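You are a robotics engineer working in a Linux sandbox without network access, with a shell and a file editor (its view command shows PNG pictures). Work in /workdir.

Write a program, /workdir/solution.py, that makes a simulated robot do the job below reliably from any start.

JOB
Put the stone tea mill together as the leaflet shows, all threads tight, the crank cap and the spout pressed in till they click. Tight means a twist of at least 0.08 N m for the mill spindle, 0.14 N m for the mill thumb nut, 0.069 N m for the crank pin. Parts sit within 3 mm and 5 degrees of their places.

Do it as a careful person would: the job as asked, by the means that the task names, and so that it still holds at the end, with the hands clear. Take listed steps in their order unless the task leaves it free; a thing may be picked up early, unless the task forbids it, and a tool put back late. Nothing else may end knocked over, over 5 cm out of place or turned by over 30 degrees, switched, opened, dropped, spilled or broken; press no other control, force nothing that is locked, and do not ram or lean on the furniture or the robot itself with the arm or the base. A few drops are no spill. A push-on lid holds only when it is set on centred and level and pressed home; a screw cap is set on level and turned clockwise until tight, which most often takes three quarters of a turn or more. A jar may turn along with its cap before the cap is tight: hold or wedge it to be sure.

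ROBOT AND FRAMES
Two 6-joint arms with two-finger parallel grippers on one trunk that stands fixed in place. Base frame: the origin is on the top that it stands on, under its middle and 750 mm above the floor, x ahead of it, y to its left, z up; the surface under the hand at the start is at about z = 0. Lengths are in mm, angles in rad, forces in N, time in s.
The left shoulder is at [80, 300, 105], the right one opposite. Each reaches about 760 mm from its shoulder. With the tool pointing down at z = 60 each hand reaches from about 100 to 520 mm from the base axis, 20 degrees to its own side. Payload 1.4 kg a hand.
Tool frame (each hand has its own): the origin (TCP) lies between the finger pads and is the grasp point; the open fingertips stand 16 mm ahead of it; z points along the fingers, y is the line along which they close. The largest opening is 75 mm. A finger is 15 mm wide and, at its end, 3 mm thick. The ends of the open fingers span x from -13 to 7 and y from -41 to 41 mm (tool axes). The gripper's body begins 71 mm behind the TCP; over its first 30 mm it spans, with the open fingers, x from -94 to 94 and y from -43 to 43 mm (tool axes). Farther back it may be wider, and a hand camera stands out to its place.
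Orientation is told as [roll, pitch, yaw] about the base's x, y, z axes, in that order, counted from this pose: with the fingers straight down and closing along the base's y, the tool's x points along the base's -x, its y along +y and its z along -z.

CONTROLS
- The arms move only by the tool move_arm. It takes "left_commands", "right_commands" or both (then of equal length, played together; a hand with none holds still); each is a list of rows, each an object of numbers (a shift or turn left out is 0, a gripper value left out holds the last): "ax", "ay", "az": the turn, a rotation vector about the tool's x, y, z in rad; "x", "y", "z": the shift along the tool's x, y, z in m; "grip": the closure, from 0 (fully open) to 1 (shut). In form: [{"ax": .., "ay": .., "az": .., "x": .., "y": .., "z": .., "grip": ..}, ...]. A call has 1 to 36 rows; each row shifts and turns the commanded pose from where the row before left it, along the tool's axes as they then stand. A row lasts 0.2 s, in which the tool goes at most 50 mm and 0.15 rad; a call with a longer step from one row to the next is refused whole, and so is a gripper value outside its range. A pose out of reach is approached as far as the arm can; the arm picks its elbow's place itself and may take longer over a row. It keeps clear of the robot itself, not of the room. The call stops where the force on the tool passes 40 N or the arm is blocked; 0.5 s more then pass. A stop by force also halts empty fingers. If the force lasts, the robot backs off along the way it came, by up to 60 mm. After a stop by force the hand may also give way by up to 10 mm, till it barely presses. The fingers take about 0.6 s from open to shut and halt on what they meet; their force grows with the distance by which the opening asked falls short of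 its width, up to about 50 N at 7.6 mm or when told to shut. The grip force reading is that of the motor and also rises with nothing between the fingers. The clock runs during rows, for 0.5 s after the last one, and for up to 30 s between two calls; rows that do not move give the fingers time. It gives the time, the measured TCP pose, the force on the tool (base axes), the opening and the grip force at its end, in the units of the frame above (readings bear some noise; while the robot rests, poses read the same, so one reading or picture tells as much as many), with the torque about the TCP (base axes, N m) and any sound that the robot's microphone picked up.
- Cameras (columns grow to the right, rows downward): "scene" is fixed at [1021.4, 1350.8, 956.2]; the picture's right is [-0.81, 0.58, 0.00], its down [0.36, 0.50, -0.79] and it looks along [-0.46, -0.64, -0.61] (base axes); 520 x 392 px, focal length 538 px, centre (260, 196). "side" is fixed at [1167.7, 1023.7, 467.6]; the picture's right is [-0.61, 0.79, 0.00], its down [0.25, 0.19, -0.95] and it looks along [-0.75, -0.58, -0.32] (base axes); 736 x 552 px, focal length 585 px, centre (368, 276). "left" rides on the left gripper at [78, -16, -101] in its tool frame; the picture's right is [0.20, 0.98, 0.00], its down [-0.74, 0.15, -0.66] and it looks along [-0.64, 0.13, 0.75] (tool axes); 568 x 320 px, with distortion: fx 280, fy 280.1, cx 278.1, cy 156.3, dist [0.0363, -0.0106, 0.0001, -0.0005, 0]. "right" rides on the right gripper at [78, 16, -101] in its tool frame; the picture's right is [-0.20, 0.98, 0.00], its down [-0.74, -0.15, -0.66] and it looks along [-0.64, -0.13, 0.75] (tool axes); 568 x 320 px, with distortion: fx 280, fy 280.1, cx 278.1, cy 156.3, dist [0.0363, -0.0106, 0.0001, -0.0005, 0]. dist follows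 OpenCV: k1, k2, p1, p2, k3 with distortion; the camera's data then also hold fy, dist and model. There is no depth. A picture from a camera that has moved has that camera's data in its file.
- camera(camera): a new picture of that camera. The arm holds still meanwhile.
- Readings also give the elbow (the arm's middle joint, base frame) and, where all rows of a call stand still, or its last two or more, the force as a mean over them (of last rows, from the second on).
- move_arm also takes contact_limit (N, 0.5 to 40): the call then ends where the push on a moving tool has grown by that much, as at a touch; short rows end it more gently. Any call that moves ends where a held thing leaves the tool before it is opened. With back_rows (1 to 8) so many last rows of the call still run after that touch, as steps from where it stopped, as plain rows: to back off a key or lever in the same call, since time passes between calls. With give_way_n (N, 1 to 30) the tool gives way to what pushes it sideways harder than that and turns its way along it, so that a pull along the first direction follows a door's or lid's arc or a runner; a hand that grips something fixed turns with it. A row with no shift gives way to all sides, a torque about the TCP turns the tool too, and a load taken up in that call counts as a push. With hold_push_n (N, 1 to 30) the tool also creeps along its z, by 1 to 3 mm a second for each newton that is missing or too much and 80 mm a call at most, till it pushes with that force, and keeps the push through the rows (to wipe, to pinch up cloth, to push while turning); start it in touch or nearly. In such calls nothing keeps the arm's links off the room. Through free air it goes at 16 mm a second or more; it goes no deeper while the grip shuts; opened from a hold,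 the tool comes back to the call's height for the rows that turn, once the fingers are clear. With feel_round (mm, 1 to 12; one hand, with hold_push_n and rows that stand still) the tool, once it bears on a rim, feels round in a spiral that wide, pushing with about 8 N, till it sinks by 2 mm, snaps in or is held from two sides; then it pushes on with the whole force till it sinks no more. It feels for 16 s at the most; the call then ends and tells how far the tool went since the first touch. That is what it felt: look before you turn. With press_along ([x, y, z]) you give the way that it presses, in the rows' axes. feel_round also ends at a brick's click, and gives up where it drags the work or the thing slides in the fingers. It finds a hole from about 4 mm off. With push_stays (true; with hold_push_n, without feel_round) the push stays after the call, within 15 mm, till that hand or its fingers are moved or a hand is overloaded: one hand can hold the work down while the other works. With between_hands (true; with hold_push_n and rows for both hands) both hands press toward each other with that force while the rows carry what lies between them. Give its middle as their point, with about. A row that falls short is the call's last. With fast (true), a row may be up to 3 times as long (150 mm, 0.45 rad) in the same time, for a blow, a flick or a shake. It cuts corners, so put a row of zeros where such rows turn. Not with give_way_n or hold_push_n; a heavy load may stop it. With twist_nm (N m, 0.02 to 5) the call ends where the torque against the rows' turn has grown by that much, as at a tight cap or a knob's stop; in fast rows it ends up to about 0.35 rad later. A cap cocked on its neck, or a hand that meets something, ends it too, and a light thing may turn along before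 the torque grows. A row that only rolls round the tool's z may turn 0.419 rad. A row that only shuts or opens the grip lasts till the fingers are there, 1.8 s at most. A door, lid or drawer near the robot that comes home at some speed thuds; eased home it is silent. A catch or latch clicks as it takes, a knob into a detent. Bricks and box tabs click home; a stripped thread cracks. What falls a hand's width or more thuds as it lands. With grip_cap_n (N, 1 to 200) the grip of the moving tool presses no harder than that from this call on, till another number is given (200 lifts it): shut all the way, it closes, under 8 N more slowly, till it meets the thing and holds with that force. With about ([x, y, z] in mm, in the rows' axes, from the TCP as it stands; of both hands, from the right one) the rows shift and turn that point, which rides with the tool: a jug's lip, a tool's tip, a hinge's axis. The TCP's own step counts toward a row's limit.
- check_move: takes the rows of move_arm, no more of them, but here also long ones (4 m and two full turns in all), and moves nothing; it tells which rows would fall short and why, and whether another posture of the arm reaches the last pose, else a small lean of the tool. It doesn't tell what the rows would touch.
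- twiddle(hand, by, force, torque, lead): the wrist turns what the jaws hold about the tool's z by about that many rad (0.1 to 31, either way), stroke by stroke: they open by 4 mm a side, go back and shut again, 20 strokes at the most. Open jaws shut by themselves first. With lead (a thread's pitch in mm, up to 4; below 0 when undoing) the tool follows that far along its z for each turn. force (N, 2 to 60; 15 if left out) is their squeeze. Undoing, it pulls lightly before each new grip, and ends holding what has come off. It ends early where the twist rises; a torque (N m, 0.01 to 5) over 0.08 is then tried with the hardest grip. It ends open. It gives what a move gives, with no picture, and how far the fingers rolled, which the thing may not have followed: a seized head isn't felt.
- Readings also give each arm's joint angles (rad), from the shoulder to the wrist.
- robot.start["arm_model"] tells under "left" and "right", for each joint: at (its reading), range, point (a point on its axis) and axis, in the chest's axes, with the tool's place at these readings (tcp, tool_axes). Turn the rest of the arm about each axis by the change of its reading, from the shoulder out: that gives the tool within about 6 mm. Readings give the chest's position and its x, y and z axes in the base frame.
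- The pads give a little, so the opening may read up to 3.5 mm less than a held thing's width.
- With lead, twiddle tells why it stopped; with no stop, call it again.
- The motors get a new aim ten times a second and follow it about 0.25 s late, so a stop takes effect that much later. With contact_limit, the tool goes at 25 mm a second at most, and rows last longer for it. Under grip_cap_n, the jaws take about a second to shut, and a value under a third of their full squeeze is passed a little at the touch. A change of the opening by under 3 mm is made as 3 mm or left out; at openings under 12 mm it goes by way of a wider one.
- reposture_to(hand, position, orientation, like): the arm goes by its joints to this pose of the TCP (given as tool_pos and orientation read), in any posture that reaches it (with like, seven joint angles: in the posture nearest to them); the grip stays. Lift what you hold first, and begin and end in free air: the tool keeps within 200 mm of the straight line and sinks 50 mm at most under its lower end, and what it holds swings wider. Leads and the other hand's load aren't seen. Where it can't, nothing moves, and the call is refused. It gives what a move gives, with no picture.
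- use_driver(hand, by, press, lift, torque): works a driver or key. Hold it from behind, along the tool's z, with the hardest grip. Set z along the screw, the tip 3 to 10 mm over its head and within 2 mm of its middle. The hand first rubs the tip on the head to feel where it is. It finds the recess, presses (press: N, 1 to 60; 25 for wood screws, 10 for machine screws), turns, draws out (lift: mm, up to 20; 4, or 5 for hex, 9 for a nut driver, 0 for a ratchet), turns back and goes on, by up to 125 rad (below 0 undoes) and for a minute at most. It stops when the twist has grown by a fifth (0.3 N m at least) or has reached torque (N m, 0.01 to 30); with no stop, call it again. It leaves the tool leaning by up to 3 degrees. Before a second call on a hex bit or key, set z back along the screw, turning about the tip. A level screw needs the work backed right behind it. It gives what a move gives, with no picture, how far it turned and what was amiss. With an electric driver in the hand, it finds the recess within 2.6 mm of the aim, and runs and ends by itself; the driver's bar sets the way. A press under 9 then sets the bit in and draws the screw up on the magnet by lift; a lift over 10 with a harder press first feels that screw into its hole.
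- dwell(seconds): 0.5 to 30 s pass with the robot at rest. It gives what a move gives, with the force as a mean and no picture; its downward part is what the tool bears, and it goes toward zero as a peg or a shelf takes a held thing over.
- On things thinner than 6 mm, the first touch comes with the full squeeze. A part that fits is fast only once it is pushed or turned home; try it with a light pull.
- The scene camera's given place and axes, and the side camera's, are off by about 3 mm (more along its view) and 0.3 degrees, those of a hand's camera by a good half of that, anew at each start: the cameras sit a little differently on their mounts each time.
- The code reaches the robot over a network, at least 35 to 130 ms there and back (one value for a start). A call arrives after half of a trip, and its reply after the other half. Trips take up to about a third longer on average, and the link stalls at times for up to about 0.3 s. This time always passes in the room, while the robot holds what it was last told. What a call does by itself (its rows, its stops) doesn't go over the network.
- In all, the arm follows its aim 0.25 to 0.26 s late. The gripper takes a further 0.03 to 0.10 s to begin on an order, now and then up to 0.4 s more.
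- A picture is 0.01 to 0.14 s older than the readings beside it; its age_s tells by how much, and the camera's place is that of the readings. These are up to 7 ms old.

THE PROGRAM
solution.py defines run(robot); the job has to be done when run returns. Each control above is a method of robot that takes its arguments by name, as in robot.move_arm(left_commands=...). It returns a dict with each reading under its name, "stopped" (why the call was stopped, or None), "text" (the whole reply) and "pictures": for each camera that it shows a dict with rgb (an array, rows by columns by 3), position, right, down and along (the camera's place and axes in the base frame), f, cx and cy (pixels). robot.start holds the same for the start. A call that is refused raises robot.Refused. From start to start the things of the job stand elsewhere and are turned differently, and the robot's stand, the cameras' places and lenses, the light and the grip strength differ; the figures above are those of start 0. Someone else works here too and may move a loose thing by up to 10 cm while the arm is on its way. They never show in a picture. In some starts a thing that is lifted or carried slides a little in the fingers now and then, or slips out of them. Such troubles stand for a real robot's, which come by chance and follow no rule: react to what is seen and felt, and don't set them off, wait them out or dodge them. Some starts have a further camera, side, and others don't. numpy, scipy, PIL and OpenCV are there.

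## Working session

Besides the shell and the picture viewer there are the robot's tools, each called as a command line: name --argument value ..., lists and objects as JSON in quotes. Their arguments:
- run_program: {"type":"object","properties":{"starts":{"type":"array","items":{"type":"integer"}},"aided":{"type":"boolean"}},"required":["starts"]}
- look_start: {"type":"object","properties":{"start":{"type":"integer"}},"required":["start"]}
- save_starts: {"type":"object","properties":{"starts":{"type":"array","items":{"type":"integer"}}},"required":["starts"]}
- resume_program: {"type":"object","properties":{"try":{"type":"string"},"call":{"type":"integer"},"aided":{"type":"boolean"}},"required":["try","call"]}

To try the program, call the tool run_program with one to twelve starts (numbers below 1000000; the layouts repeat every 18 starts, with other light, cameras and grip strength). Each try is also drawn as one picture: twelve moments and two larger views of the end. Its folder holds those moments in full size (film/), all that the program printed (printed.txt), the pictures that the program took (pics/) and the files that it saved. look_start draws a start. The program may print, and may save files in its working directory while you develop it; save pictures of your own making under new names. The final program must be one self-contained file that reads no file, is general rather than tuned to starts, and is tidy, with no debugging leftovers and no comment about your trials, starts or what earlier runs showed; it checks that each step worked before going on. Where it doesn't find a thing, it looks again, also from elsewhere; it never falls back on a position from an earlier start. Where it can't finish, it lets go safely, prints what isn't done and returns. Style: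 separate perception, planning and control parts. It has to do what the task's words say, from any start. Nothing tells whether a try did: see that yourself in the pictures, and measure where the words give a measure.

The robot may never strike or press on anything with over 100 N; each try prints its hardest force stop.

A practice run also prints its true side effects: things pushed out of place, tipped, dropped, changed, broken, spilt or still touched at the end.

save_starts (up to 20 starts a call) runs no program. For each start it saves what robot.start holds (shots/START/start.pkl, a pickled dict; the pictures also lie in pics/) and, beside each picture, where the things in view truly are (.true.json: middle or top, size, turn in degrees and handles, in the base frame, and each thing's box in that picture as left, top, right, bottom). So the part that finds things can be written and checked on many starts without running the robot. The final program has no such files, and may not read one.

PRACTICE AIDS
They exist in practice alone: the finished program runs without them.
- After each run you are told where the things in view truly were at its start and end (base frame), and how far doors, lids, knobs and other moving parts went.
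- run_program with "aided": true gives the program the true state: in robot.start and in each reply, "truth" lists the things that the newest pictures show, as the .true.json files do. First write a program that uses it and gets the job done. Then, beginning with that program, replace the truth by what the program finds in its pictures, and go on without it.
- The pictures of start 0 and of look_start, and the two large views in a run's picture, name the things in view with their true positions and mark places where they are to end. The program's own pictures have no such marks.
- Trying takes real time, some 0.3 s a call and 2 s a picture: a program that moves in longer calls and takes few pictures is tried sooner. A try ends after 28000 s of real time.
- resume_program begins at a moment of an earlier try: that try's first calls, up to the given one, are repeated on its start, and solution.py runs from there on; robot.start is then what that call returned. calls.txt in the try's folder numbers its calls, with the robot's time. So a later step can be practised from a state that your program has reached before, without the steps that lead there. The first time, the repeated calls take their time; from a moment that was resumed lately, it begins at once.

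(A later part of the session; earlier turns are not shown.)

```bash
cd /workdir && cat src/00_head.py src/20_models.py src/35_finding.py
```

```text
"""Assemble the stone tea mill in the leaflet's order.

Perception fits edge models of the parts to the pictures and keeps one Kalman estimate of all poses and
of the arms' own errors. Planning picks an arm, a lean and a clear path for each step. Control moves,
feels and checks. Lengths are in mm, angles in rad, forces in N.
"""
import itertools
import re
from collections import Counter
from contextlib import contextmanager, suppress
from dataclasses import dataclass
from functools import cached_property, partial

import cv2
import numpy as np
from scipy.spatial import ConvexHull, Delaunay
from scipy.spatial.transform import Rotation

UP = np.array([0.0, 0.0, 1.0])
DOWN = np.diag([-1.0, 1.0, -1.0])
DEG = np.pi / 180


class Trouble(Exception):
    """A step did not go as it should. Its weight tells how much of the patience with that step it uses up."""

    weight = 1.0


class Blocked(Trouble):
    """An arm could not make a move."""

    weight = 0.6


class Jammed(Trouble):
    """A held part did not go on."""

    weight = 1.5


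class Stuck(Trouble):
    """No plan was found."""


class Missing(Trouble):
    """A thing was searched for in vain."""

    weight = 4.0


@contextmanager
def reckoning():
    """A computation that breaks down on odd data is a trouble like any other."""
    try:
        yield
    except (ArithmeticError, LookupError, ValueError, cv2.error) as error:
        raise Trouble(f"a computation failed: {error!r}") from error
# ======================================================================================================
# What the things look like. Each stands on its origin; the mill's origin is under its axis, +x to the bowl.
# ======================================================================================================

STONE, WOOD, BRASS, STEEL = (165, 172, 178), (225, 180, 120), (215, 170, 55), (200, 203, 210)
COPPER, CLAY, ROSEWOOD, CHINA = (205, 105, 50), (175, 105, 90), (150, 80, 70), (205, 208, 200)
BAMBOO, BLACK, PAPER, TABLE = (200, 185, 105), (30, 30, 33), (225, 225, 220), (75, 68, 58)
GLINT = (235, 238, 242)
SPOUT = "bamboo spout"


def spout_wall(side):
    outline = ((-32.5, 0), (32.5, 0), (32.5, 4), (13.7, 18), (-32.5, 18))
    return Hull(BAMBOO, [(x, side * y, z) for y in (8, 11) for x, z in outline],
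                ((2, 3), (3, 4), (4, 0), (5, 6), (6, 7), (7, 8), (8, 9), (9, 5), (4, 9)))


SHAPES = {
    "mill base": [
        box(WOOD, (-85, 165), (-82, 82), (0, 17.4)),
        Lathe(STONE, [(52, 17.4), (52, 56), (77.5, 62.5), (77.5, 79.6), (70.1, 79.6), (67.4, 68.2), (47.8, 68.2)],
              rings=[0, 2, 3, 4, 5, 6], sides=[0, 2], gap=0.3, tints={5: (130, 135, 140)}),
        Lathe(STONE, [(47.8, 68.2), (47.8, 100), (0, 100)], rings=[1]),
        Lathe(STEEL, [(1.85, 100), (1.85, 110.2), (0, 110.2)], rings=[1], tints={1: (225, 228, 235)}, shiny=True),
        Lathe((175, 135, 85), [(21.3, 17.45), (0, 17.45)], at=(124, 0)),
        box(STONE, (77.5, 87.7), (-13.6, 13.6), (55, 63.3), TOP_LINES[:3])],
    "peg board": [box(WOOD, (-62.3, 62.3), (-97.2, 97.2), (0, 10))],
    "mill spindle": [
        Lathe(STEEL, [(6.85, 0), (6.85, 45), (3, 45), (3, 59.3), (0, 59.3)], rings=[0, 1, 3],
              tints={0: (140, 115, 85), 2: (125, 128, 135)}, shiny=True)],
    "brass sleeve": [
        Lathe(BRASS, [(10.75, 0), (10.75, 39.8), (7.6, 39.8), (7.6, 0)], rings=[0, 1, 2],
              tints={0: (170, 105, 25), 2: (60, 30, 8)}, shiny=True)],
    "runner stone": [
        Lathe(STONE, [(48, 0), (48, 29.1), (46.3, 31.1), (21.3, 31.1)], rings=[0, 1]),
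        Lathe(BRASS, [(21.3, 31.1), (21.3, 46), (16.65, 46), (16.65, 31.1), (11.3, 31.1), (11.3, 46), (8.2, 46),
                      (8.2, 0)], rings=[0, 1, 2, 5, 6], sides=[0],
              tints={0: (130, 110, 45), 2: (40, 30, 8), 3: (40, 30, 8), 4: (60, 48, 15), 6: (40, 30, 8)})],
    "crank": [
        box(WOOD, (-93, -47), (-11.7, 11.7), (8.7, 24),
            ((4, 5), (6, 7), (7, 4), (0, 1), (2, 3), (3, 0), (0, 4), (3, 7))),
        Lathe(STEEL, [(1.9, 24), (1.9, 35), (0, 35)], rings=[1], at=(-80.6, 0), tints={1: (235, 238, 245)},
              shiny=True)],
    "mill thumb nut": [
        Lathe(BRASS, [(8.7, 0), (8.7, 5.1), (13, 5.1), (13, 16.3), (11.1, 17), (0, 17)], rings=[0, 2, 3], sides=[0, 2],
              tints=dict(enumerate([(160, 100, 20)] * 3 + [(215, 175, 60)] * 2)))],
    "crank pin": [
        Lathe(STEEL, [(9, 0), (9, 12.3), (5.9, 12.3), (5.9, 56.1), (3, 56.1), (3, 65.1), (0, 65.1)],
              tints={0: (140, 115, 85), 2: (140, 115, 85), 4: (130, 115, 100)}, shiny=True)],
    "crank grip": [
        Lathe(ROSEWOOD, [(11.8, 0), (11.8, 44), (6.4, 44), (6.4, 0)], rings=[0, 1, 2], tints={2: (35, 18, 15)})],
    "crank cap": [
        Lathe(BLACK, [(9.8, 0), (9.8, 10.6), (8.5, 13.6), (5.1, 15.4), (0, 16)], tints=dict.fromkeys(range(4), BLACK))],
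    "copper hopper": [
        Lathe(COPPER, [(25.4, 0), (25.4, 14.3), (30, 30.8), (30, 50), (26.6, 50), (22.6, 0)], rings=[0, 3, 4],
              tints={4: (55, 18, 6)})],
    "hopper lid": [
        Lathe(CLAY, [(26, 0), (26, 7), (30, 7), (30, 12.5), (8, 14.4), (8, 21), (9.8, 21), (9.8, 31), (8.3, 33.2),
                     (0, 33.2)], rings=[2, 3, 4, 7, 8], sides=[2, 4, 6])],
    "powder bowl": [
        Lathe(CHINA, [(19.3, 0), (19.3, 8), (23.5, 9), (27.3, 15.5), (29, 23), (29, 34), (25.6, 34), (25, 18), (17, 9),
                      (0, 9)], rings=[0, 2, 3, 4, 5, 6], sides=[0, 2, 3, 4],
              tints={6: (130, 132, 125), 7: (140, 142, 135), 8: (150, 152, 145)})],
    "powder sieve": [
        Lathe(STEEL, [(24, 0), (24, 6), (29, 6), (29, 18), (26.1, 18), (26.1, 9), (21, 9), (21, 3), (0, 3)],
              rings=[2, 3, 4], sides=[2], tints={0: (60, 60, 62), 2: (70, 68, 68), 4: (130, 133, 140)}, shiny=True)],
    SPOUT: [spout_wall(1), spout_wall(-1), box((165, 150, 85), (-32.5, 32.5), (-8, 8), (0, 4.3), ((5, 6), (7, 4)))],
    "paper cup": [Lathe(PAPER, [(30, 0), (46.2, 147.5), (45, 147.5), (28, 6), (0, 6)], rings=[0, 1],
                        tints={2: (165, 165, 158)})],
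    "leaflet": [Hull(PAPER, [(x, y + back, z) for back in (0, 3) for x, y, z in
                             ((-210.5, -96.5, 4), (210.5, -96.5, 4), (210.5, 53, 266), (-210.5, 53, 266))],
                     ((0, 1), (1, 2), (2, 3), (3, 0)))],
}

# The patch by which a thing is spotted: its colour in the pictures, its middle and its radius.
# A core is a smaller patch of another colour within it.
PATCHES = {
    "leaflet": ((195, 203, 205), (0, -25, 130), 110), "mill base": ((205, 178, 135), (105, 0, 17), 55),
    "peg board": ((205, 178, 135), (0, 0, 10), 60), "runner stone": ((172, 182, 192), (0, 0, 36), 48),
    "paper cup": ((160, 168, 165), (0, 0, 100), 38), "copper hopper": ((72, 35, 14), (0, 0, 33), 25),
    "hopper lid": ((170, 123, 109), (0, 0, 14), 25), "powder bowl": ((165, 176, 177), (0, 0, 25), 24),
    "powder sieve": ((150, 164, 176), (0, 0, 13), 24), SPOUT: ((160, 153, 110), (0, 0, 10), 11),
    "mill spindle": ((148, 128, 98), (0, 0, 25), 7), "brass sleeve": ((155, 115, 55), (0, 0, 22), 10),
    "mill thumb nut": ((215, 196, 116), (0, 0, 12), 10), "crank pin": ((157, 140, 113), (0, 0, 28), 7),
    "crank grip": ((115, 78, 60), (0, 0, 24), 11), "crank cap": ((70, 72, 75), (0, 0, 9), 8)}
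CORES = {"runner stone": ((170, 156, 97), 19)}
SHAPES["other paper cup"], PATCHES["other paper cup"] = SHAPES["paper cup"], PATCHES["paper cup"]

BYSTANDERS = ("leaflet", "paper cup", "other paper cup")
TURNED = ("leaflet", "mill base", "peg board", "runner stone", SPOUT)
# The ways in which parts can lie once they have fallen: the turn in degrees, the patch's colour, and the shape that
# shows where it differs. Lying steel mirrors the table and leaves only a bright band; rosewood differs only in hue.
FALLS = {
    "mill spindle": [((0, 90, 0), (200, 205, 212), [
        Lathe(STEEL, [(4, 0), (4, 45), (2.2, 45), (2.2, 59.3), (0, 59.3)], rings=[0, 1, 3],
              tints=dict(enumerate([GLINT] + [(125, 128, 135)] * 3)))])],
    "brass sleeve": [((0, 90, 0), (205, 185, 100), None)],
    "mill thumb nut": [((0, 90, 0), (190, 170, 100), None), ((0, 180, 0), (238, 222, 150), [
        Lathe(BRASS, [(0, 9), (4.2, 9), (4.2, 0), (8.7, 0), (8.7, 5.1), (11.3, 5.1), (12.6, 7), (12.6, 17)],
              rings=[2, 3, 5, 7], sides=[], tints={2: (255, 245, 190), 4: (240, 220, 130), 5: (160, 100, 20)})])],
    "crank pin": [((0, 94, 0), (200, 205, 212), [
        Lathe(STEEL, [(5.3, 0), (5.3, 12), (3.5, 12), (3.5, 56), (2.1, 56), (2.1, 65), (0, 65)], rings=[0, 5],
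              tints=dict.fromkeys(range(6), GLINT))])],
    "crank grip": [((0, 90, 0), (175, 115, 97), [
        Lathe(ROSEWOOD, [(11.8, 0), (11.8, 44), (0, 44)], tints=dict.fromkeys(range(2), (92, 50, 64)))])],
    "crank cap": [((0, 90, 0), (42, 42, 43), None), ((0, 180, 0), (55, 56, 58), [
        Lathe(BLACK, [(0, 8), (3.5, 8), (3.5, 0), (9.8, 0), (9.8, 10.6), (8.5, 13.6), (5.1, 16)], rings=[2, 3, 4, 5],
              sides=[3, 4], tints=dict(enumerate([(8, 8, 9)] * 2 + [(60, 60, 64)] + [BLACK] * 3)))])],
    "copper hopper": [((0, 82, 0), (210, 145, 92), None)],
    SPOUT: [((90, 0, 0), (154, 136, 84), None), ((-90, 0, 0), (154, 136, 84), None), ((180, 0, 0), (175, 165, 115), [
        Hull(BAMBOO, spout_wall(1).corners[5:].tolist() + spout_wall(-1).corners[5:].tolist(),
             [(k + first, (k + 1) % 5 + first) for k in range(5) for first in (0, 5)] + [(0, 5), (1, 6)])])]}
PEGS = {"brass sleeve": (34, 68, 10), "crank grip": (34, 0, 10), "crank cap": (34, -68, 10),
        "mill spindle": (-34, 68, 10), "crank pin": (-34, 0, 10), "mill thumb nut": (-34, -68, 10)}

# A finger's sections from the tip back, in the tool's frame: z, the span in x, the thickness.
FINGER = np.array([(15.2, -4.3, 6.3, 2.4), (12, -7.7, 7.2, 2.6), (-2, -19.4, 7.1, 5.2), (-12, -26.1, 7.1, 6.9),
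                   (-30, -38.7, 7.7, 13.8), (-52, -88, 7.2, 23.5), (-62, -88, 7.2, 23.5)])
FULL_GAP = 75.0


def robot_feet(bases):
    """The shapes and places of what the robot's pole and its arms stand on."""
    foot = [box(BLACK, (-39, 39), (-111, 111), (0, 59)), Lathe(BLACK, [(60, 0), (60, 140), (0, 140)])]
    return [([Lathe(BLACK, [(42, 0), (42, 94), (0, 94)])], np.zeros(3))] + [(foot, np.r_[base, 0]) for base in bases]


def finger_shape(gap):
    """The open fingers as their own camera sees them."""
    def section(side, z, back, front, thickness):
        return [(x, side * (gap / 2 + y), z) for x, y in ((back, 0), (front, 0), (front, thickness), (back, 1))]

    return [Hull(BLACK, section(side, *FINGER[k]) + section(side, *FINGER[k + 1]),
                 [(2, 6)] + [(0, 4)] * (k < 4) + [(0, 1), (1, 2)] * (k == 0))
            for side in (1, -1) for k in range(5)]


def hand_shape(gap, margin=1.5):
    """What the hand hides from its own camera."""
    def section(side, z, back, front, thickness):
        return [(x, side * (gap / 2 + y), z + margin) for x in (back - margin, front + margin)
                for y in (-margin, thickness + margin)]

    return [box(BLACK, (-90, 22), (-70, 70), (-90, -61), ())] + [
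        Hull(BLACK, section(side, *near) + section(side, *far))
        for side in (1, -1) for near, far in zip(FINGER[[0, 1, 3, 4, 5]], FINGER[[1, 3, 4, 5, 6]])]


def hand_spheres(gap, mount):
    """The room that a hand takes up, as rows of x, y, z and radius in the tool's frame."""
    camera = mount @ shift(z=-13)
    spheres = [(*camera[:3, 3], 15), (58, 0, -114, 12), (38, 0, -117, 12), (15, 0, -120, 16)]
    spheres += [(*carry(camera, corner), 7) for corner in itertools.product((-7.5, 7.5), repeat=3)]
    spheres += [(x, y, -80, 24) for x in (-72, -44, -14) for y in (-40, 0, 40)]
    spheres += [(-44, 0, z, 40) for z in (-115, -145)]
    for z in (15.2, 9, 2, -6, -14, -22, -30, -41, -52):
        back, front, thickness = (np.interp(-z, -FINGER[:, 0], column) for column in FINGER.T[1:])
        spheres += [(x, side * (gap / 2 + y), z, -3 * (z > 5)) for side in (1, -1) for y in (0, thickness)
                    for x in np.linspace(back, front, 2 + int((front - back) / 18))]
    return np.array(spheres, float)
def tint(colours):
    """Redness, greenness and brightness, on a scale on which the exposure is a mere shift."""
    red, green, blue = np.moveaxis(np.log(np.asarray(colours, np.float32) + 10), -1, 0)
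    return np.stack([red - blue, green - (red + blue) / 2, (red + green + blue) / 3], -1)


def likeness(colours, wanted):
    wanted = tint(wanted)
    misses = (tint(colours) - wanted) / (0.25 * np.abs(wanted) * (1, 0.6, 0) + (0.1, 0.03, 0.35))
    return 1 / (1 + (misses ** 2).sum(-1) / 6) ** 2


class Finder:
    """Finds things anywhere in a picture: patches of their colour are tried with their edges."""

    LARGE = (("leaflet",), ("mill base",), ("peg board",), ("paper cup", "other paper cup"))
    LEVELS = (0, 10, 17.4, 68.2, 100, 131.1)
    YAWS = np.arange(-180, 180, 15) * DEG
    CELLS = np.moveaxis(np.mgrid[80:500:5.0, -800:800:5.0, :1][..., 0], 0, -1)
    LIKELY, CERTAIN, CERTAIN_IF_LARGE = 0.5, 0.68, 0.8
    LOOK_ALIKES = {"powder sieve": 0.16}  # its rim fits the bowl's, too

    def __init__(self, scene, tools):
        self.scene, self.tools, self.scores = scene, tools, {}
        self.feet = robot_feet(tool.kinematics.base for tool in tools)
        self.stands = [place[:2] for _, place in self.feet]
        self.dark, self.sightings = np.zeros((2, *self.CELLS.shape[:2]), np.float32)

    def scan(self, view):
        """Fit the things that are sure to a picture, and search it for all others, the large ones first."""
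        scene = self.scene
        sure = [thing for thing in scene.in_view(view) if thing.trust == Thing.SURE and not thing.rides_on(Tool)]
        for thing in self.missed(view, scene.observe(view, sure, 0.5)):
            thing.trust = Thing.SIGHTED
        small = [name for name in PATCHES if name not in sum(self.LARGE, ())]
        for names in (*self.LARGE, small):
            things = [scene[name] for name in names]
            for thing in things:
                if thing.trust == Thing.LOST:
                    self._try_haunts(view, thing)
            self._search(view, [thing for thing in things if thing.trust < Thing.SURE])
        if scene["crank"].trust < Thing.SURE and not scene["crank"].lost:
            self._find_crank(view)
        self._note_gaps(view)
        self.stands += [point[:2] for thing in scene.found if thing.trust == Thing.SURE and not thing.parent
                        for point in carry(thing.pose, thing.outline[thing.outline[:, 2] < 5])]

    def missed(self, view, shares):
        """Of the things on the table that were fitted to a picture, those that it should show but doesn't."""
        return [thing for thing, share in shares.items()
                if share < 0.2 and not thing.parent and self.shown(view, thing) > 0.95]

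    def on_table(self, places):
        """Which places lie among those on which something has been seen to stand."""
        return Delaunay(self.stands).find_simplex(places[:, :2]) >= 0

    def flaws(self, places):
        """How likely the table is, round each place, to have a gap that a small part could fall into."""
        flaws = cv2.blur((self.dark + 0.05) / (self.sightings + 0.5), (17, 17))
        rows, columns = np.round((places - self.CELLS[0, 0])[:, :2] / 5).astype(int).T
        return flaws[rows.clip(0, len(flaws) - 1), columns.clip(0, flaws.shape[1] - 1)]

    def _note_gaps(self, view):
        camera = view.camera.pose
        shown = view.covers(camera, self.CELLS)
        shown[shown] = self.scene.open_to(camera[:3, 3], self.CELLS[shown], tolerance=3)
        brightness = (40 * tint(view.read(view.pixels(camera, self.CELLS)))[..., 2]).astype(np.uint8)
        self.dark += shown & (brightness + 16.0 < cv2.medianBlur(brightness, 15))
        self.sightings += shown

    def _try_haunts(self, view, thing):
        before = self.scene.state
        for host, local in thing.haunts:
            if not host.lost:
                thing.put(host, local, spread(1, 2, 0.02, 0.03 * (thing.name in TURNED)))
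                thing.trust = Thing.SURE
                if self.shown(view, thing) > 0.5 and self._sharp(view, thing):
                    share = self.scene.observe(view, [thing], 0).get(thing, 0)
                    if share * self._colour_fit(view, thing) ** 0.2 > self.LIKELY:
                        return
                self.scene.state = before

    def _find_crank(self, view):
        """Try the runner at every turn."""
        scene, runner, crank = self.scene, self.scene["runner stone"], self.scene["crank"]
        before, fits = scene.state, []
        for swing in np.arange(-180, 180, 10) * DEG:
            runner.loosen(spread(0, 0, 0, 0.05), twist=np.r_[0, 0, 0, 0, 0, swing])
            if self.shown(view, crank) > 0.4:
                shares = scene.observe(view, scene.family(crank), 0)
                fits.append((np.mean(list(shares.values()) or [0]), scene.state))
            scene.state = before
        share, state = max(fits, key=lambda fit: fit[0], default=(0, before))
        if share >= self.CERTAIN and self._sharp(view, runner):
            scene.state, crank.trust = state, Thing.SURE

    def _search(self, view, things):
        """Let the things compete for the places at which the picture shows one of them. A thing that was
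        sighted before keeps its pose, unless the picture shows it better or shows that it isn't there."""
        former = {thing: thing.pose for thing in things if thing.trust}
        expected = [thing for thing in former if self._sharp(view, thing) and self.shown(view, thing) > 0.9]
        for thing in things:
            thing.trust = Thing.LOST
        claims = [(0, thing, None, False) for thing in former if thing not in expected]
        for thing in things:
            for rest in thing.rests[:1] if thing.anchor is None else thing.rests:
                for score, frame, certain in self._matches(view, thing, rest, former.get(thing)):
                    stays = thing in former and separation(former[thing], frame)[0] < 50
                    better = (thing not in former or thing in expected or score > self.scores.get(thing, 0)
                              or stays and certain)
                    if better or stays:
                        claims.append((score + 0.01 * (thing in former) * (1 if stays else -1), thing,
                                       frame if better else None, better and certain))
        for score, thing, frame, certain in sorted(claims, key=lambda claim: -claim[0]):
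            if thing.trust == Thing.LOST and self._vacant(thing, thing.pose if frame is None else frame):
                if frame is not None:
                    self.scores[thing] = score
                    self._adopt(view, thing, frame)
                thing.trust = Thing.SURE if certain else Thing.SIGHTED

    def _adopt(self, view, thing, frame):
        """Take a thing to be at this pose and fit it there. Return how well the picture bears that out."""
        thing.trust = Thing.LOST
        raised = carry(frame, thing.corners)[:, 2].min() > 2
        support = self.scene.ground(carry(frame, [thing.middle]))[1][0] if raised else None
        thing.lay(frame, 20, 0.1)
        thing.trust, family = Thing.SIGHTED, self.scene.family(thing)
        shares = self.scene.observe(view, [thing], 0, near=True)
        if len(family) > 1:
            shares.update(self.scene.observe(view, family, 0, near=True))
        if support:
            thing.hand_to(support, np.zeros(6))
        if thing not in shares or self.shown(view, thing) < 0.6:
            return 0.0
        own = min(shares[thing], self._hold(view, thing) + 0.25)
        riders = [shares[rider] for rider in family[1:] if rider in shares] + [0.3] * (len(shares) < len(family))
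        return (own + np.mean(riders or own)) / 2 * self._colour_fit(view, thing) ** min(0.3, 12 / thing.size)

    def _hold(self, view, thing):
        """How firmly the matched edges pin a thing down, against the slide or turn that they resist least."""
        edges = self.scene.edges(view, [thing])[thing]
        moves = adjoint(shift(*carry(thing.pose, thing.middle))) * (1, 1, 1, 1, 1, 2 / thing.size)
        round_ = isinstance(thing.shape[0], Lathe) and abs(thing.rest[2, 2]) > 0.5
        return edges.hold(edges.matched(view), moves[:, (0, 1) if round_ else (0, 1, 5)]) if len(edges) else 0.0

    def shown(self, view, thing):
        """The share of a thing that lies open in the picture."""
        camera, points = view.camera.pose, carry(thing.pose, (3 * thing.corners + thing.middle) / 4)
        return np.mean(view.covers(camera, points) & self._past_arms(camera[:3, 3], points)
                       & self.scene.open_to(camera[:3, 3], points, self.scene.family(thing)))

    def _past_arms(self, eye, points):
        """Which points no arm hides from the eye, leaving aside the links that carry the eye."""
        links = np.vstack([tool.kinematics.spheres(tool.angles[None])[0, :, :3] for tool in self.tools]) - eye
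        links, rays = links[np.linalg.norm(links, axis=1) > 200], points - eye
        shares = (rays @ links.T / (rays ** 2).sum(1)[:, None]).clip(0, 1)
        return np.linalg.norm(shares[..., None] * rays[:, None] - links, axis=-1).min(1) > 36

    @staticmethod
    def _sharp(view, thing):
        scale = view.focal[0] / np.linalg.norm(carry(thing.pose, thing.middle) - view.camera.pose[:3, 3])
        return scale > 0.48 or scale * thing.size > 35

    @staticmethod
    def _colour_fit(view, thing):
        colour, middle, radius = thing.patch(thing.rest)
        points = carry(thing.pose, np.mgrid[-3:4, -3:4, -1:2].reshape(3, -1).T * radius / 4 + middle)
        camera = view.camera.pose
        fits = likeness(view.read(view.pixels(camera, points[None]))[0], colour)[view.covers(camera, points)]
        return np.percentile(fits, 65) if len(fits) else 0.0

    def _vacant(self, thing, frame):
        points = carry(frame, 0.6 * thing.corners + 0.4 * thing.middle)
        return (all(solid.distance(points - place).min() > -8 for shape, place in self.feet for solid in shape)
                and all(other.distance(points).min() > -3 for other in self.scene.found))

    def _patches(self, view, thing, rest):
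        """Where the picture shows the patch of a thing that lies in this way; the clearest first."""
        colour, middle, radius = thing.patch(rest)
        height = carry(rest, middle)[2]
        step, camera = max(radius / (8 if thing.name in CORES else 4), 3), view.camera.pose
        grid = np.mgrid[-60 - radius:700 + radius:step, -1050:1050:step, height:height + 1]
        grid = np.moveaxis(grid[..., 0], 0, -1)
        colours, covered = view.read(view.pixels(camera, grid)), view.covers(camera, grid)
        responses = []
        for wanted, size in [(colour, radius)] + ([CORES[thing.name]] if thing.name in CORES else []):
            like = (likeness(colours, wanted) * covered).astype(np.float32)
            inner, outer = (cv2.GaussianBlur(like, (0, 0), width * size / step) for width in (0.55, 1.4))
            responses.append(np.maximum(inner - 0.8 * outer, 0))
        response = np.prod(responses, 0) ** (1 / len(responses)) * thing.nearness(grid)
        peaks = (response == cv2.dilate(response, np.ones((5, 5)))) & (response > 0.06)
        eye, levels = camera[:3, 3], np.array([0] if thing.anchor is None else self.LEVELS)
        rays = grid[peaks][np.argsort(-response[peaks])[:40], None] - eye
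        places = (eye + rays * (1 - levels / (eye[2] - height))[:, None]).reshape(-1, 3)
        borne = np.abs(self.scene.ground(places)[0] + height - places[:, 2]) < 2
        return places[borne & self.scene.open_to(eye, places, tolerance=radius)]

    def _slide(self, view, thing, rest, frame, size, reach):
        """Slide a thing's edges over the picture, shrunk till the thing's radius is some size pixels, by up to
        reach times that radius. Return the best score and the pose that goes with it."""
        camera, middle = view.camera.pose, carry(frame, thing.middle)
        radius = thing.size * view.focal[0] / np.linalg.norm(middle - camera[:3, 3])
        level = max(0, round(np.log2(radius / size)))
        shape = thing.looks(rest) + (SHAPES["crank"] if thing.name == "runner stone" else [])
        edges = Edges(view, camera, shape, frame, [(shape, frame)], spacing=2.5 * 2 ** level)
        if len(edges) < 12:
            return 0.0, frame
        reach = int(reach * radius / 2 ** level) + 2
        scores = cv2.GaussianBlur(edges.scores(view, reach, 70, level), (0, 0), 0.6)
        offset = (np.array(np.unravel_index(scores.argmax(), scores.shape))[::-1] - reach) * 2 ** level
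        ray = camera[:3, :3] @ view.rays(view.pixels(camera, middle) + offset)[0]
        return scores.max(), shift(*camera[:3, 3] + ray * (middle[2] - camera[2, 3]) / ray[2] - middle) @ frame

    def _matches(self, view, thing, rest, former):
        """Poses at which the picture shows the thing, lying in this way, each with a score and with whether
        it is beyond doubt."""
        fallen, patch = rest is not thing.rests[0], carry(rest, thing.patch(rest)[1])
        yaws, swings, count = [0], [0], 10
        if thing.turns(rest):
            yaws, swings, count = self.YAWS, np.linspace(-7, 7, 5) * DEG, 5
        frames = [upright(*place, yaw) @ shift(*-patch) @ rest
                  for place in self._patches(view, thing, rest)[:count] for yaw in yaws]
        if former is not None and former[2, :3] @ rest[2, :3] > 0.8:
            frames.append(former)
        slide, before, matches = partial(self._slide, view, thing, rest), self.scene.state, []
        rough = sorted((slide(frame, 16, 0.6) for frame in frames), key=lambda match: -match[0])
        for frame in itertools.islice((frame for score, frame in rough if score and self._vacant(thing, frame)), 4):
            outline, frame = max((slide(frame @ inverse(rest) @ upright(yaw=swing) @ rest, 40, 0.1)
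                                  for swing in swings), key=lambda match: match[0])
            fit = self._adopt(view, thing, frame) - 0.25 * (1 - thing.nearness(frame[:3, 3]))
            fit -= 0.4 * max(0.5 - outline, 0)
            if fit >= self.LIKELY:
                score = fit + 0.4 * (max(outline, 0.5) - 0.7) - 0.07 * fallen - self.LOOK_ALIKES.get(thing.name, 0)
                certain = fit >= (self.CERTAIN_IF_LARGE if thing.size > 100 else self.CERTAIN)
                matches.append((score, frame, certain and self._sharp(view, thing)))
            self.scene.state = before
        return matches
```

```bash
cd /workdir && cat dev/harness.py; cat tmp/m1.py; cat src/50_control.py
```

```text
"""dev harness: logging, overlays, state saving around lib.Job"""
from dv import *
import lib,traceback,copy
class Spy:
    def __init__(s,r,n=0): s.r=r; s.start=r.start; s.Refused=r.Refused; s.truth={}; s.n=n; s.t=r.start['t']; s.note(r.start)
    def note(s,rep):
        s.t=rep.get('t',s.t)
        for t in rep.get('truth') or []: s.truth[t['name']]=t
    def __getattr__(s,n):
        f=getattr(s.r,n)
        def call(**kw):
            s.n+=1; rep=f(**kw); s.note(rep)
            if n=='check_move' and 'fall short' in rep['text']: log('   CHECK',rep['text'][:300].replace('\n',' | '))
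            return rep
        return call
LOG=None; G={}
def log(*a,show=False):
    global LOG
    if LOG is None: LOG=open('log.txt','a')
    print(*a,file=LOG,flush=True)
    if show: print(*a)
def caller(depth=2):
    names=[f.name for f in traceback.extract_stack()[:-depth] if f.filename.endswith('lib.py') and f.name not in('play','attempt','fit','run','work')]
    return '.'.join(names[-2:])
def f1(v,n=1): return '('+','.join('%.*f'%(n,x) for x in v)+')'
_attempt=Arm.attempt
def attempt(a,commands,gaps=None,**o):
    why=_attempt(a,commands,gaps,**o); r=a.reply; job=G['job']; lag=a.tool.reading[:3,3]-commands[-1][:3,3]
    extra=[l for l in r['text'].split('\n') if not re.match(r'(t|left_[\w ]+|right_[\w ]+|chest \w+):|(left|right) joints allow',l) and l.strip() and not l.startswith('stops so far') and not l.startswith('stopped in')]
    rel=''
    st=G.get('step')
    if st and job.scene[st.name].known and job.scene[st.host].known:
        th=job.scene[st.name]; D=inverse(job.planner.seat(st))@th.pose
        if th.parent is a.tool and np.abs(D[:2,3]).max()<20: rel=' rel'+f1(D[:3,3])+f1(D[:2,2]/DEG)
    log('%4d %6.1f %s %-20s n%-2d p%s lag%s F%s Tz%.2f g%.1f/%.0f%s %s %s'%(a.robot.n,r['t'],a.side[0],caller(),len(commands),f1(a.pose[:3,3],0),f1(lag),f1(a.sense('ft_force'),0),a.sense('ft_torque')[2],a.gap,a.sense('gripper_force'),rel,why or '',' | '.join(extra)[:260]))
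    return why
Arm.attempt=attempt
_observe=Scene.observe
def observe(sc,view,things,least=.4,near=False):
    if G.get('quiet'): return _observe(sc,view,things,least,near)
    P={t:t.pose for t in things}; C=view.camera.pose
    sh=_observe(sc,view,things,least,near); n=G['job'].robot.n
    if things and things[0].name=='fingers':
        if sh and min(sh.values())<.55: log('        fingers',short(sh))
        return sh
    moved=' '.join('%s%s'%(t.name.split()[-1],f1((t.pose-P[t])[:3,3])) for t in things if np.abs((t.pose-P[t])[:3,3]).max()>1.5)
    if sh: log('%4d        look %-16s cam%s %s %s'%(n,caller(),f1((view.camera.pose-C)[:3,3]),short(sh),moved))
    return sh
Scene.observe=observe
_choose=Scene.choose
def choose(sc,view,things,guesses,least):
    P=things[0].pose; G['quiet']=True; count=[0]
    def counted(g):
        def f(): count[0]+=1; g()
        return f
    try: top=_choose(sc,view,things,[(h,counted(g)) for h,g in guesses],least)
    finally: G['quiet']=False
    D=things[0].pose
    log('%4d        need %s=%.2f guesses %d moved %s %.1fdeg'%(G['job'].robot.n,things[0].name.split()[-1],top,count[0],f1((D-P)[:3,3]),separation(P,D)[1]/DEG)); return top
Scene.choose=choose
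_view=Arm.view
def view(a):
    v=_view(a); keep(v); return v
Arm.view=view
def keep(v):
    job=G['job']; G['view']=v
    if G.get('dump',True): os.makedirs('d',exist_ok=True); pickle.dump((job.scene,v.camera,v.hand,v.rgb,v.focal,v.centre,v.lens),open(f'd/{job.robot.n:04d}.pkl','wb'))
def draw(v,label):
    job=G['job']; os.makedirs('v',exist_ok=True)
    cv2.imwrite(f'v/{job.robot.n:04d}.jpg',overlay(job.scene,v,job.scene.in_view(v) or [job.mill][:job.mill.known],label=f'{job.robot.n} {label}'))
_look=Skills.look
def look(job,arm,*needed):
    try: return _look(job,arm,*needed)
    finally: draw(G['view'],caller(1))
Skills.look=look
_scan=Finder.scan
def scan(F,v):
    if not v.hand: keep(v)
    t0=time.process_time(); G['quiet']=True
    try: _scan(F,v)
    finally: G['quiet']=False
    log('%4d        scan %s cpu%.1f'%(G['job'].robot.n,' '.join('%s%s%s'%(t.name.split()[-1],'-?!'[0 if t.lost else t.trust],'' if t.lost or t.parent else '%.2f(%.0f,%.0f)'%(F.scores.get(t,0),*t.pose[:2,3])) for t in F.scene.things.values() if not(t.parent and t.trust==2)),time.process_time()-t0))
    draw(v,'scan')
Finder.scan=scan
_survey=Skills.survey
def survey(job,wanted):
    try: return _survey(job,wanted)
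    except Trouble as e:
        if e.__cause__: log('SURVEY BROKE',''.join(traceback.format_exception(e.__cause__))[-900:],show=True)
        raise
Skills.survey=survey
_doubt=Skills.doubt
def doubt(job,t): log('        DOUBT',t.name); _doubt(job,t)
Skills.doubt=doubt
_recover=Assembly.recover
def recover(job,st,e):
    if e.__cause__: log(''.join(traceback.format_exception(e.__cause__)))
    log('TROUBLE',st.name,'|',str(e)[:110],'| call',job.robot.n,'in',caller_of(e),show=True); save(job,f't{job.robot.n}')
    try: _recover(job,st,e)
    except Trouble as e2: log('   in recover:',e2,show=True); raise
Assembly.recover=recover
def caller_of(e): return '.'.join(f.name for f in traceback.extract_tb(e.__traceback__) if f.filename.endswith('lib.py') and f.name not in('fit','work','play'))
_fit=Assembly.fit
def fit(job,st):
    again=False; G['step']=st; log('=====',STEPS.index(st),st.name); r=_fit(job,st)
    if not r and not again: report(job,st); save(job,f's{STEPS.index(st)}')
    return r
Assembly.fit=fit
for _n in('transfer','swing','strokes'):
    def wrapped(P,*st,f=getattr(Planner,_n),n=_n):
        t0=time.process_time(); r=f(P,*st)
        log('        plan',n,{'transfer':lambda:'%s cost %.1f w%.0f/%.0f stop %s'%(r.arm.side,r.cost,r.width,r.gap,r.stop is not None and f1(r.stop[:2,3],0)),'swing':lambda:'%.0f deg'%(r/DEG),'strokes':lambda:r[0].side+f1(np.array(r[1:])/DEG,0)}[n](),'cpu%.1f'%(time.process_time()-t0)); return r
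    setattr(Planner,_n,wrapped)
def start_number(): return int(re.search(r'start(\d+)',os.getcwd()).group(1))
def save(job,name):
    if "set_on" in vars(job): return
    r=job.robot; job.robot=None; reps=[a.reply for a in job.arms]
    for a in job.arms: a.robot=None; a.reply={k:v for k,v in a.reply.items() if k!='pictures'}
    pickle.dump((r.n,job),open(f'{name}.state','wb'))
    job.robot=r
    for a,rep in zip(job.arms,reps): a.robot=r; a.reply=rep
    log('SAVED',name,'call',r.n,'t',r.t)
def load(robot,path):
    n,job=pickle.load(open(path,'rb')); job.robot=Spy(robot,n)
    for a in job.arms: a.robot=job.robot
    G['job']=job; return job
def fresh(robot):
    job=G['job']=Assembly(Spy(robot)); return job
def report(job,st):
    th=job.scene[st.name]; D=inverse(job.mill.pose)@th.pose
    log('DONE %s call %d t %.0f in mill %s yaw %.0f'%(st.name,job.robot.n,job.robot.t,f1(D[:3,3]),yaw_of(D)/DEG))
def begin(job):
    for arm in job.arms: arm.play(straight(arm.command,rest_pose(arm)))
    job.survey(list(job.scene.things.values())); log('SURVEY t',job.robot.t,show=True)
def ghosts(job):
    init=Room.__init__
    def more(room,scene,*a,**k):
        init(room,scene,*a,**k); M=job.mill.pose
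        for n,p in(('runner stone',(0,0,100)),('crank',(0,0,100)),('copper hopper',(0,0,131)),('hopper lid',(0,0,174)),('crank grip',(-80.6,0,136)),('crank cap',(-80.6,0,180))):
            t=scene[n]; T=M@shift(*p); room.solids.append((t.shape,inverse(T),carry(T,t.middle),t.size))
    Room.__init__=more
_travel=Skills.travel
def travel(job,arm,goal,gap=None,then=None):
    try: return _travel(job,arm,goal,gap,then)
    except Trouble as e:
        if 'clear way' in str(e):
            room=job.planner.room(arm); g=max(gap or 0,arm.gap); job.noway=goal
            log('  NO WAY',arm.side,f1(arm.pose[:3,3],0),'->',f1(goal[:3,3],0),room.judge(np.array([arm.pose,goal]),g,True),'routes',len(list(room.route(arm.pose,goal,g))))
        raise
Skills.travel=travel
import sys; sys.path.insert(0,'/workdir/dev')
from harness import *
from mock import Mock
k=int(sys.argv[1]); d=f'/workdir/tmp/mock_start{k}'; os.system(f'rm -rf {d}'); os.makedirs(d); os.chdir(d); G['dump']=False
m=Mock(k); job=fresh(m); t0=time.time()
job.run(); print(m.verdict(),time.time()-t0)
# ======================================================================================================
# Control
# ======================================================================================================

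class Arm:
    """One arm. Goals are true poses; the commands and readings behind them stay in here."""

    STIFFNESS = np.array([80, 80, 80, 10, 10, 10]) * 1000.0
    MOST_STRAIN = 20.0

    def __init__(self, robot, side, scene):
        self.robot, self.side = robot, side
        self.lift, self.lift_point, self.clicked, self.shut = 0.0, PAD, False, False
        self.reply, self.aim, self.failures = robot.start, None, []
        self.kinematics = Kinematics(robot.start, side)
        self.command = self._reading()
        self.tool = Tool(scene.estimate, self.kinematics, self.command)
        self.mount, self.pictures = inverse(self.command) @ picture_pose(robot.start["pictures"][side]), 1
        self.camera = Frame(scene.estimate)
        self.camera.put(self.tool, self.mount, spread(1.5, 1.8, 0.004, 0.004))
        self.lens = View(robot.start["pictures"][side], self.camera, hand_shape(FULL_GAP))
        self.fingers = Thing(scene.estimate, "fingers", finger_shape(FULL_GAP))
        self.fingers.put(self.tool, np.eye(4), spread(0.2, 0.3, 0, 0))

    def sense(self, name):
        return np.array(self.reply[f"{self.side}_{name}"], float)

    def _reading(self):
        return pose(Rotation.from_euler("xyz", self.sense("orientation")).as_matrix() @ DOWN, self.sense("tool_pos"))

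    @property
    def pose(self):
        return self.tool.pose

    @property
    def gap(self):
        return float(self.sense("finger_gap"))

    @property
    def holds(self):
        """Whether something keeps the closing fingers apart."""
        return self.shut and self.gap > 2.5

    def spans(self, width):
        """Whether the fingers stand as they would on a thing of this width."""
        return abs(self.gap + 1 - width) < 4

    def view(self):
        picture = self.robot.camera(camera=self.side)["pictures"][self.side]
        self.pictures += 1
        self.mount = blend(self.mount, inverse(self._reading()) @ picture_pose(picture), 1 / self.pictures)
        self.tool.read(picture_pose(picture) @ inverse(self.mount))
        return View(picture, self.camera, hand_shape(self.gap))

    def _rows(self, commands):
        rows = []
        for before, after in zip([self.command] + commands, commands):
            step = inverse(before) @ after
            values = np.r_[step[:3, 3] / 1000, turn_vector(step[:3, :3])]
            rows.append(dict(zip(("x", "y", "z", "ax", "ay", "az"), values.tolist())))
        return rows

    def attempt(self, commands, gaps=None, **options):
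        """Send commanded poses, with finger openings by row number. Return why it stopped early, or None."""
        for first in range(0, len(commands), 36):
            batch = commands[first:first + 36]
            rows = self._rows(batch)
            for number, gap in (gaps or {}).items():
                if first <= number < first + 36:
                    rows[number - first]["grip"], self.shut = float(np.clip(1 - gap / FULL_GAP, 0, 1)), gap == 0
            try:
                self.reply = self.robot.move_arm(**{f"{self.side}_commands": rows}, **options)
            except self.robot.Refused as refusal:
                return f"refused a move ({refusal})"
            self.tool.read(self._reading())
            self.command = batch[-1]
            self.clicked |= bool(re.search(r"heard:.*(click|snap)", self.reply["text"]))
            if self.reply["stopped"]:
                self.command, self.lift = self.tool.reading, 0.0
                return self.reply["stopped"]
            if "out of reach" in self.reply["text"]:
                self.command = self.slack
                if separation(self.command, batch[-1])[0] > 12:
                    return "is at the end of its reach"
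        return None

    def play(self, commands, gaps=None, **options):
        why = self.attempt(commands, gaps, **options)
        if why:
            raise (Trouble if "left the tool" in why else Blocked)(f"the {self.side} arm {why}")

    def allows(self, commands):
        """Whether the robot would follow these commands all the way."""
        some = [commands[k] for k in np.unique(np.linspace(0, len(commands) - 1, 30).round().astype(int))]
        try:
            return "fall short" not in self.robot.check_move(**{f"{self.side}_commands": self._rows(some)})["text"]
        except self.robot.Refused:
            return True

    def open(self, gap):
        self.play([self.command], {0: gap})

    def close(self, force):
        self.play([self.command], {0: 0.0}, grip_cap_n=force)

    def pause(self):
        """Wait till the hand and its fingers have come to rest."""
        for _ in range(4):
            gap = self.gap
            self.play([self.command] * 3)
            if abs(self.gap - gap) < 1:
                break

    def _yield(self, angles, lift):
        """By how much the commands have to lead the joints for the hand to bear an upward force."""
        tool, points, axes = self.kinematics.forward(angles)
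        return (np.cross(carry(tool, self.lift_point) - points, lift * UP) * axes).sum(1) / self.STIFFNESS

    def _posture(self, angles):
        """The command for joint angles, as far as their ranges allow."""
        return self.kinematics.forward(np.clip(angles, self.kinematics.low + 0.01, self.kinematics.high - 0.01))[0]

    @property
    def slack(self):
        """The command under which the hand stays where it is and bears nothing but its load."""
        return self._posture(self.tool.angles + self._yield(self.tool.angles, self.lift))

    @property
    def strain(self):
        """How far the hand is kept from where the command would bring it."""
        return separation(self.command, self.slack)[0]

    def relax(self):
        self.play(straight(self.command, self.slack, 15))

    def resync(self):
        """In free air a large lag means that a stop has left the robot with another command than noted here."""
        distance, angle = separation(self.command, self.slack)
        if distance > 11 or angle > 0.05:
            self.command = self.slack

    def bearing(self, lift, point=None):
        """Commands by which the hand, where it is, takes up a weight (below 0: presses down) at a tool point."""
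        angles = self.kinematics.solve(self.command)[0] - self._yield(self.tool.angles, self.lift)
        self.lift, self.lift_point = lift, self.lift_point if point is None else point
        return straight(self.command, self._posture(angles + self._yield(self.tool.angles, lift)), 8)

    def joint_path(self, stops, pace=42.0):
        """Commands that take the load past the true poses, pace apart at most, with the joints turning evenly."""
        angles = self.kinematics.solve(np.array([self.command] + [self.tool.reading_for(stop) for stop in stops]))[0]
        angles[1:] += [self._yield(row, self.tool.load) for row in angles[1:]]
        commands = []
        for a, b in zip(angles, angles[1:]):
            count = int(np.ceil(np.abs(b - a).max() / 0.14))
            while count:
                shares = np.r_[0, np.arange(count + 1) + 0.5, count + 1] / (count + 1)
                poses = [self.kinematics.forward(a + share * (b - a))[0] for share in shares]
                excess = max(max(length / pace, swing / 0.13) for length, swing in map(separation, poses, poses[1:]))
                if excess <= 1:
                    commands += poses[1:] if np.abs(b - a).max() > 0.005 else []
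                    break
                count = int(np.ceil(count * excess))
        return commands or [self.command]

    def command_for(self, goal):
        """The command that brings the hand to a true pose, if the arm lags behind it as it does now."""
        commanded, wanted = self.kinematics.solve(np.array([self.command, self.tool.reading_for(goal)]))[0]
        return self._posture(commanded + wanted - self.tool.angles)

    def go(self, goal, step=20.0, **options):
        """Move straight to a pose."""
        self.play(straight(self.command, self.command_for(goal), step), **options)

    def slide(self, offset, step=10.0, **options):
        self.play(straight(self.command, shift(*offset) @ self.command, step), **options)

    def settle(self, goal, point, across, along, tries=3):
        """Nudge the hand until a point of the tool is where it would be at the goal."""
        for _ in range(tries):
            miss = carry(goal, point) - carry(self.pose, point)
            if np.hypot(*miss[:2]) < across and abs(miss[2]) < along:
                break
            if self.strain > self.MOST_STRAIN:
                raise Trouble(f"something is in the {self.side} hand's way")
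            self.slide(miss * (1, 1, abs(miss[2]) > along))
```

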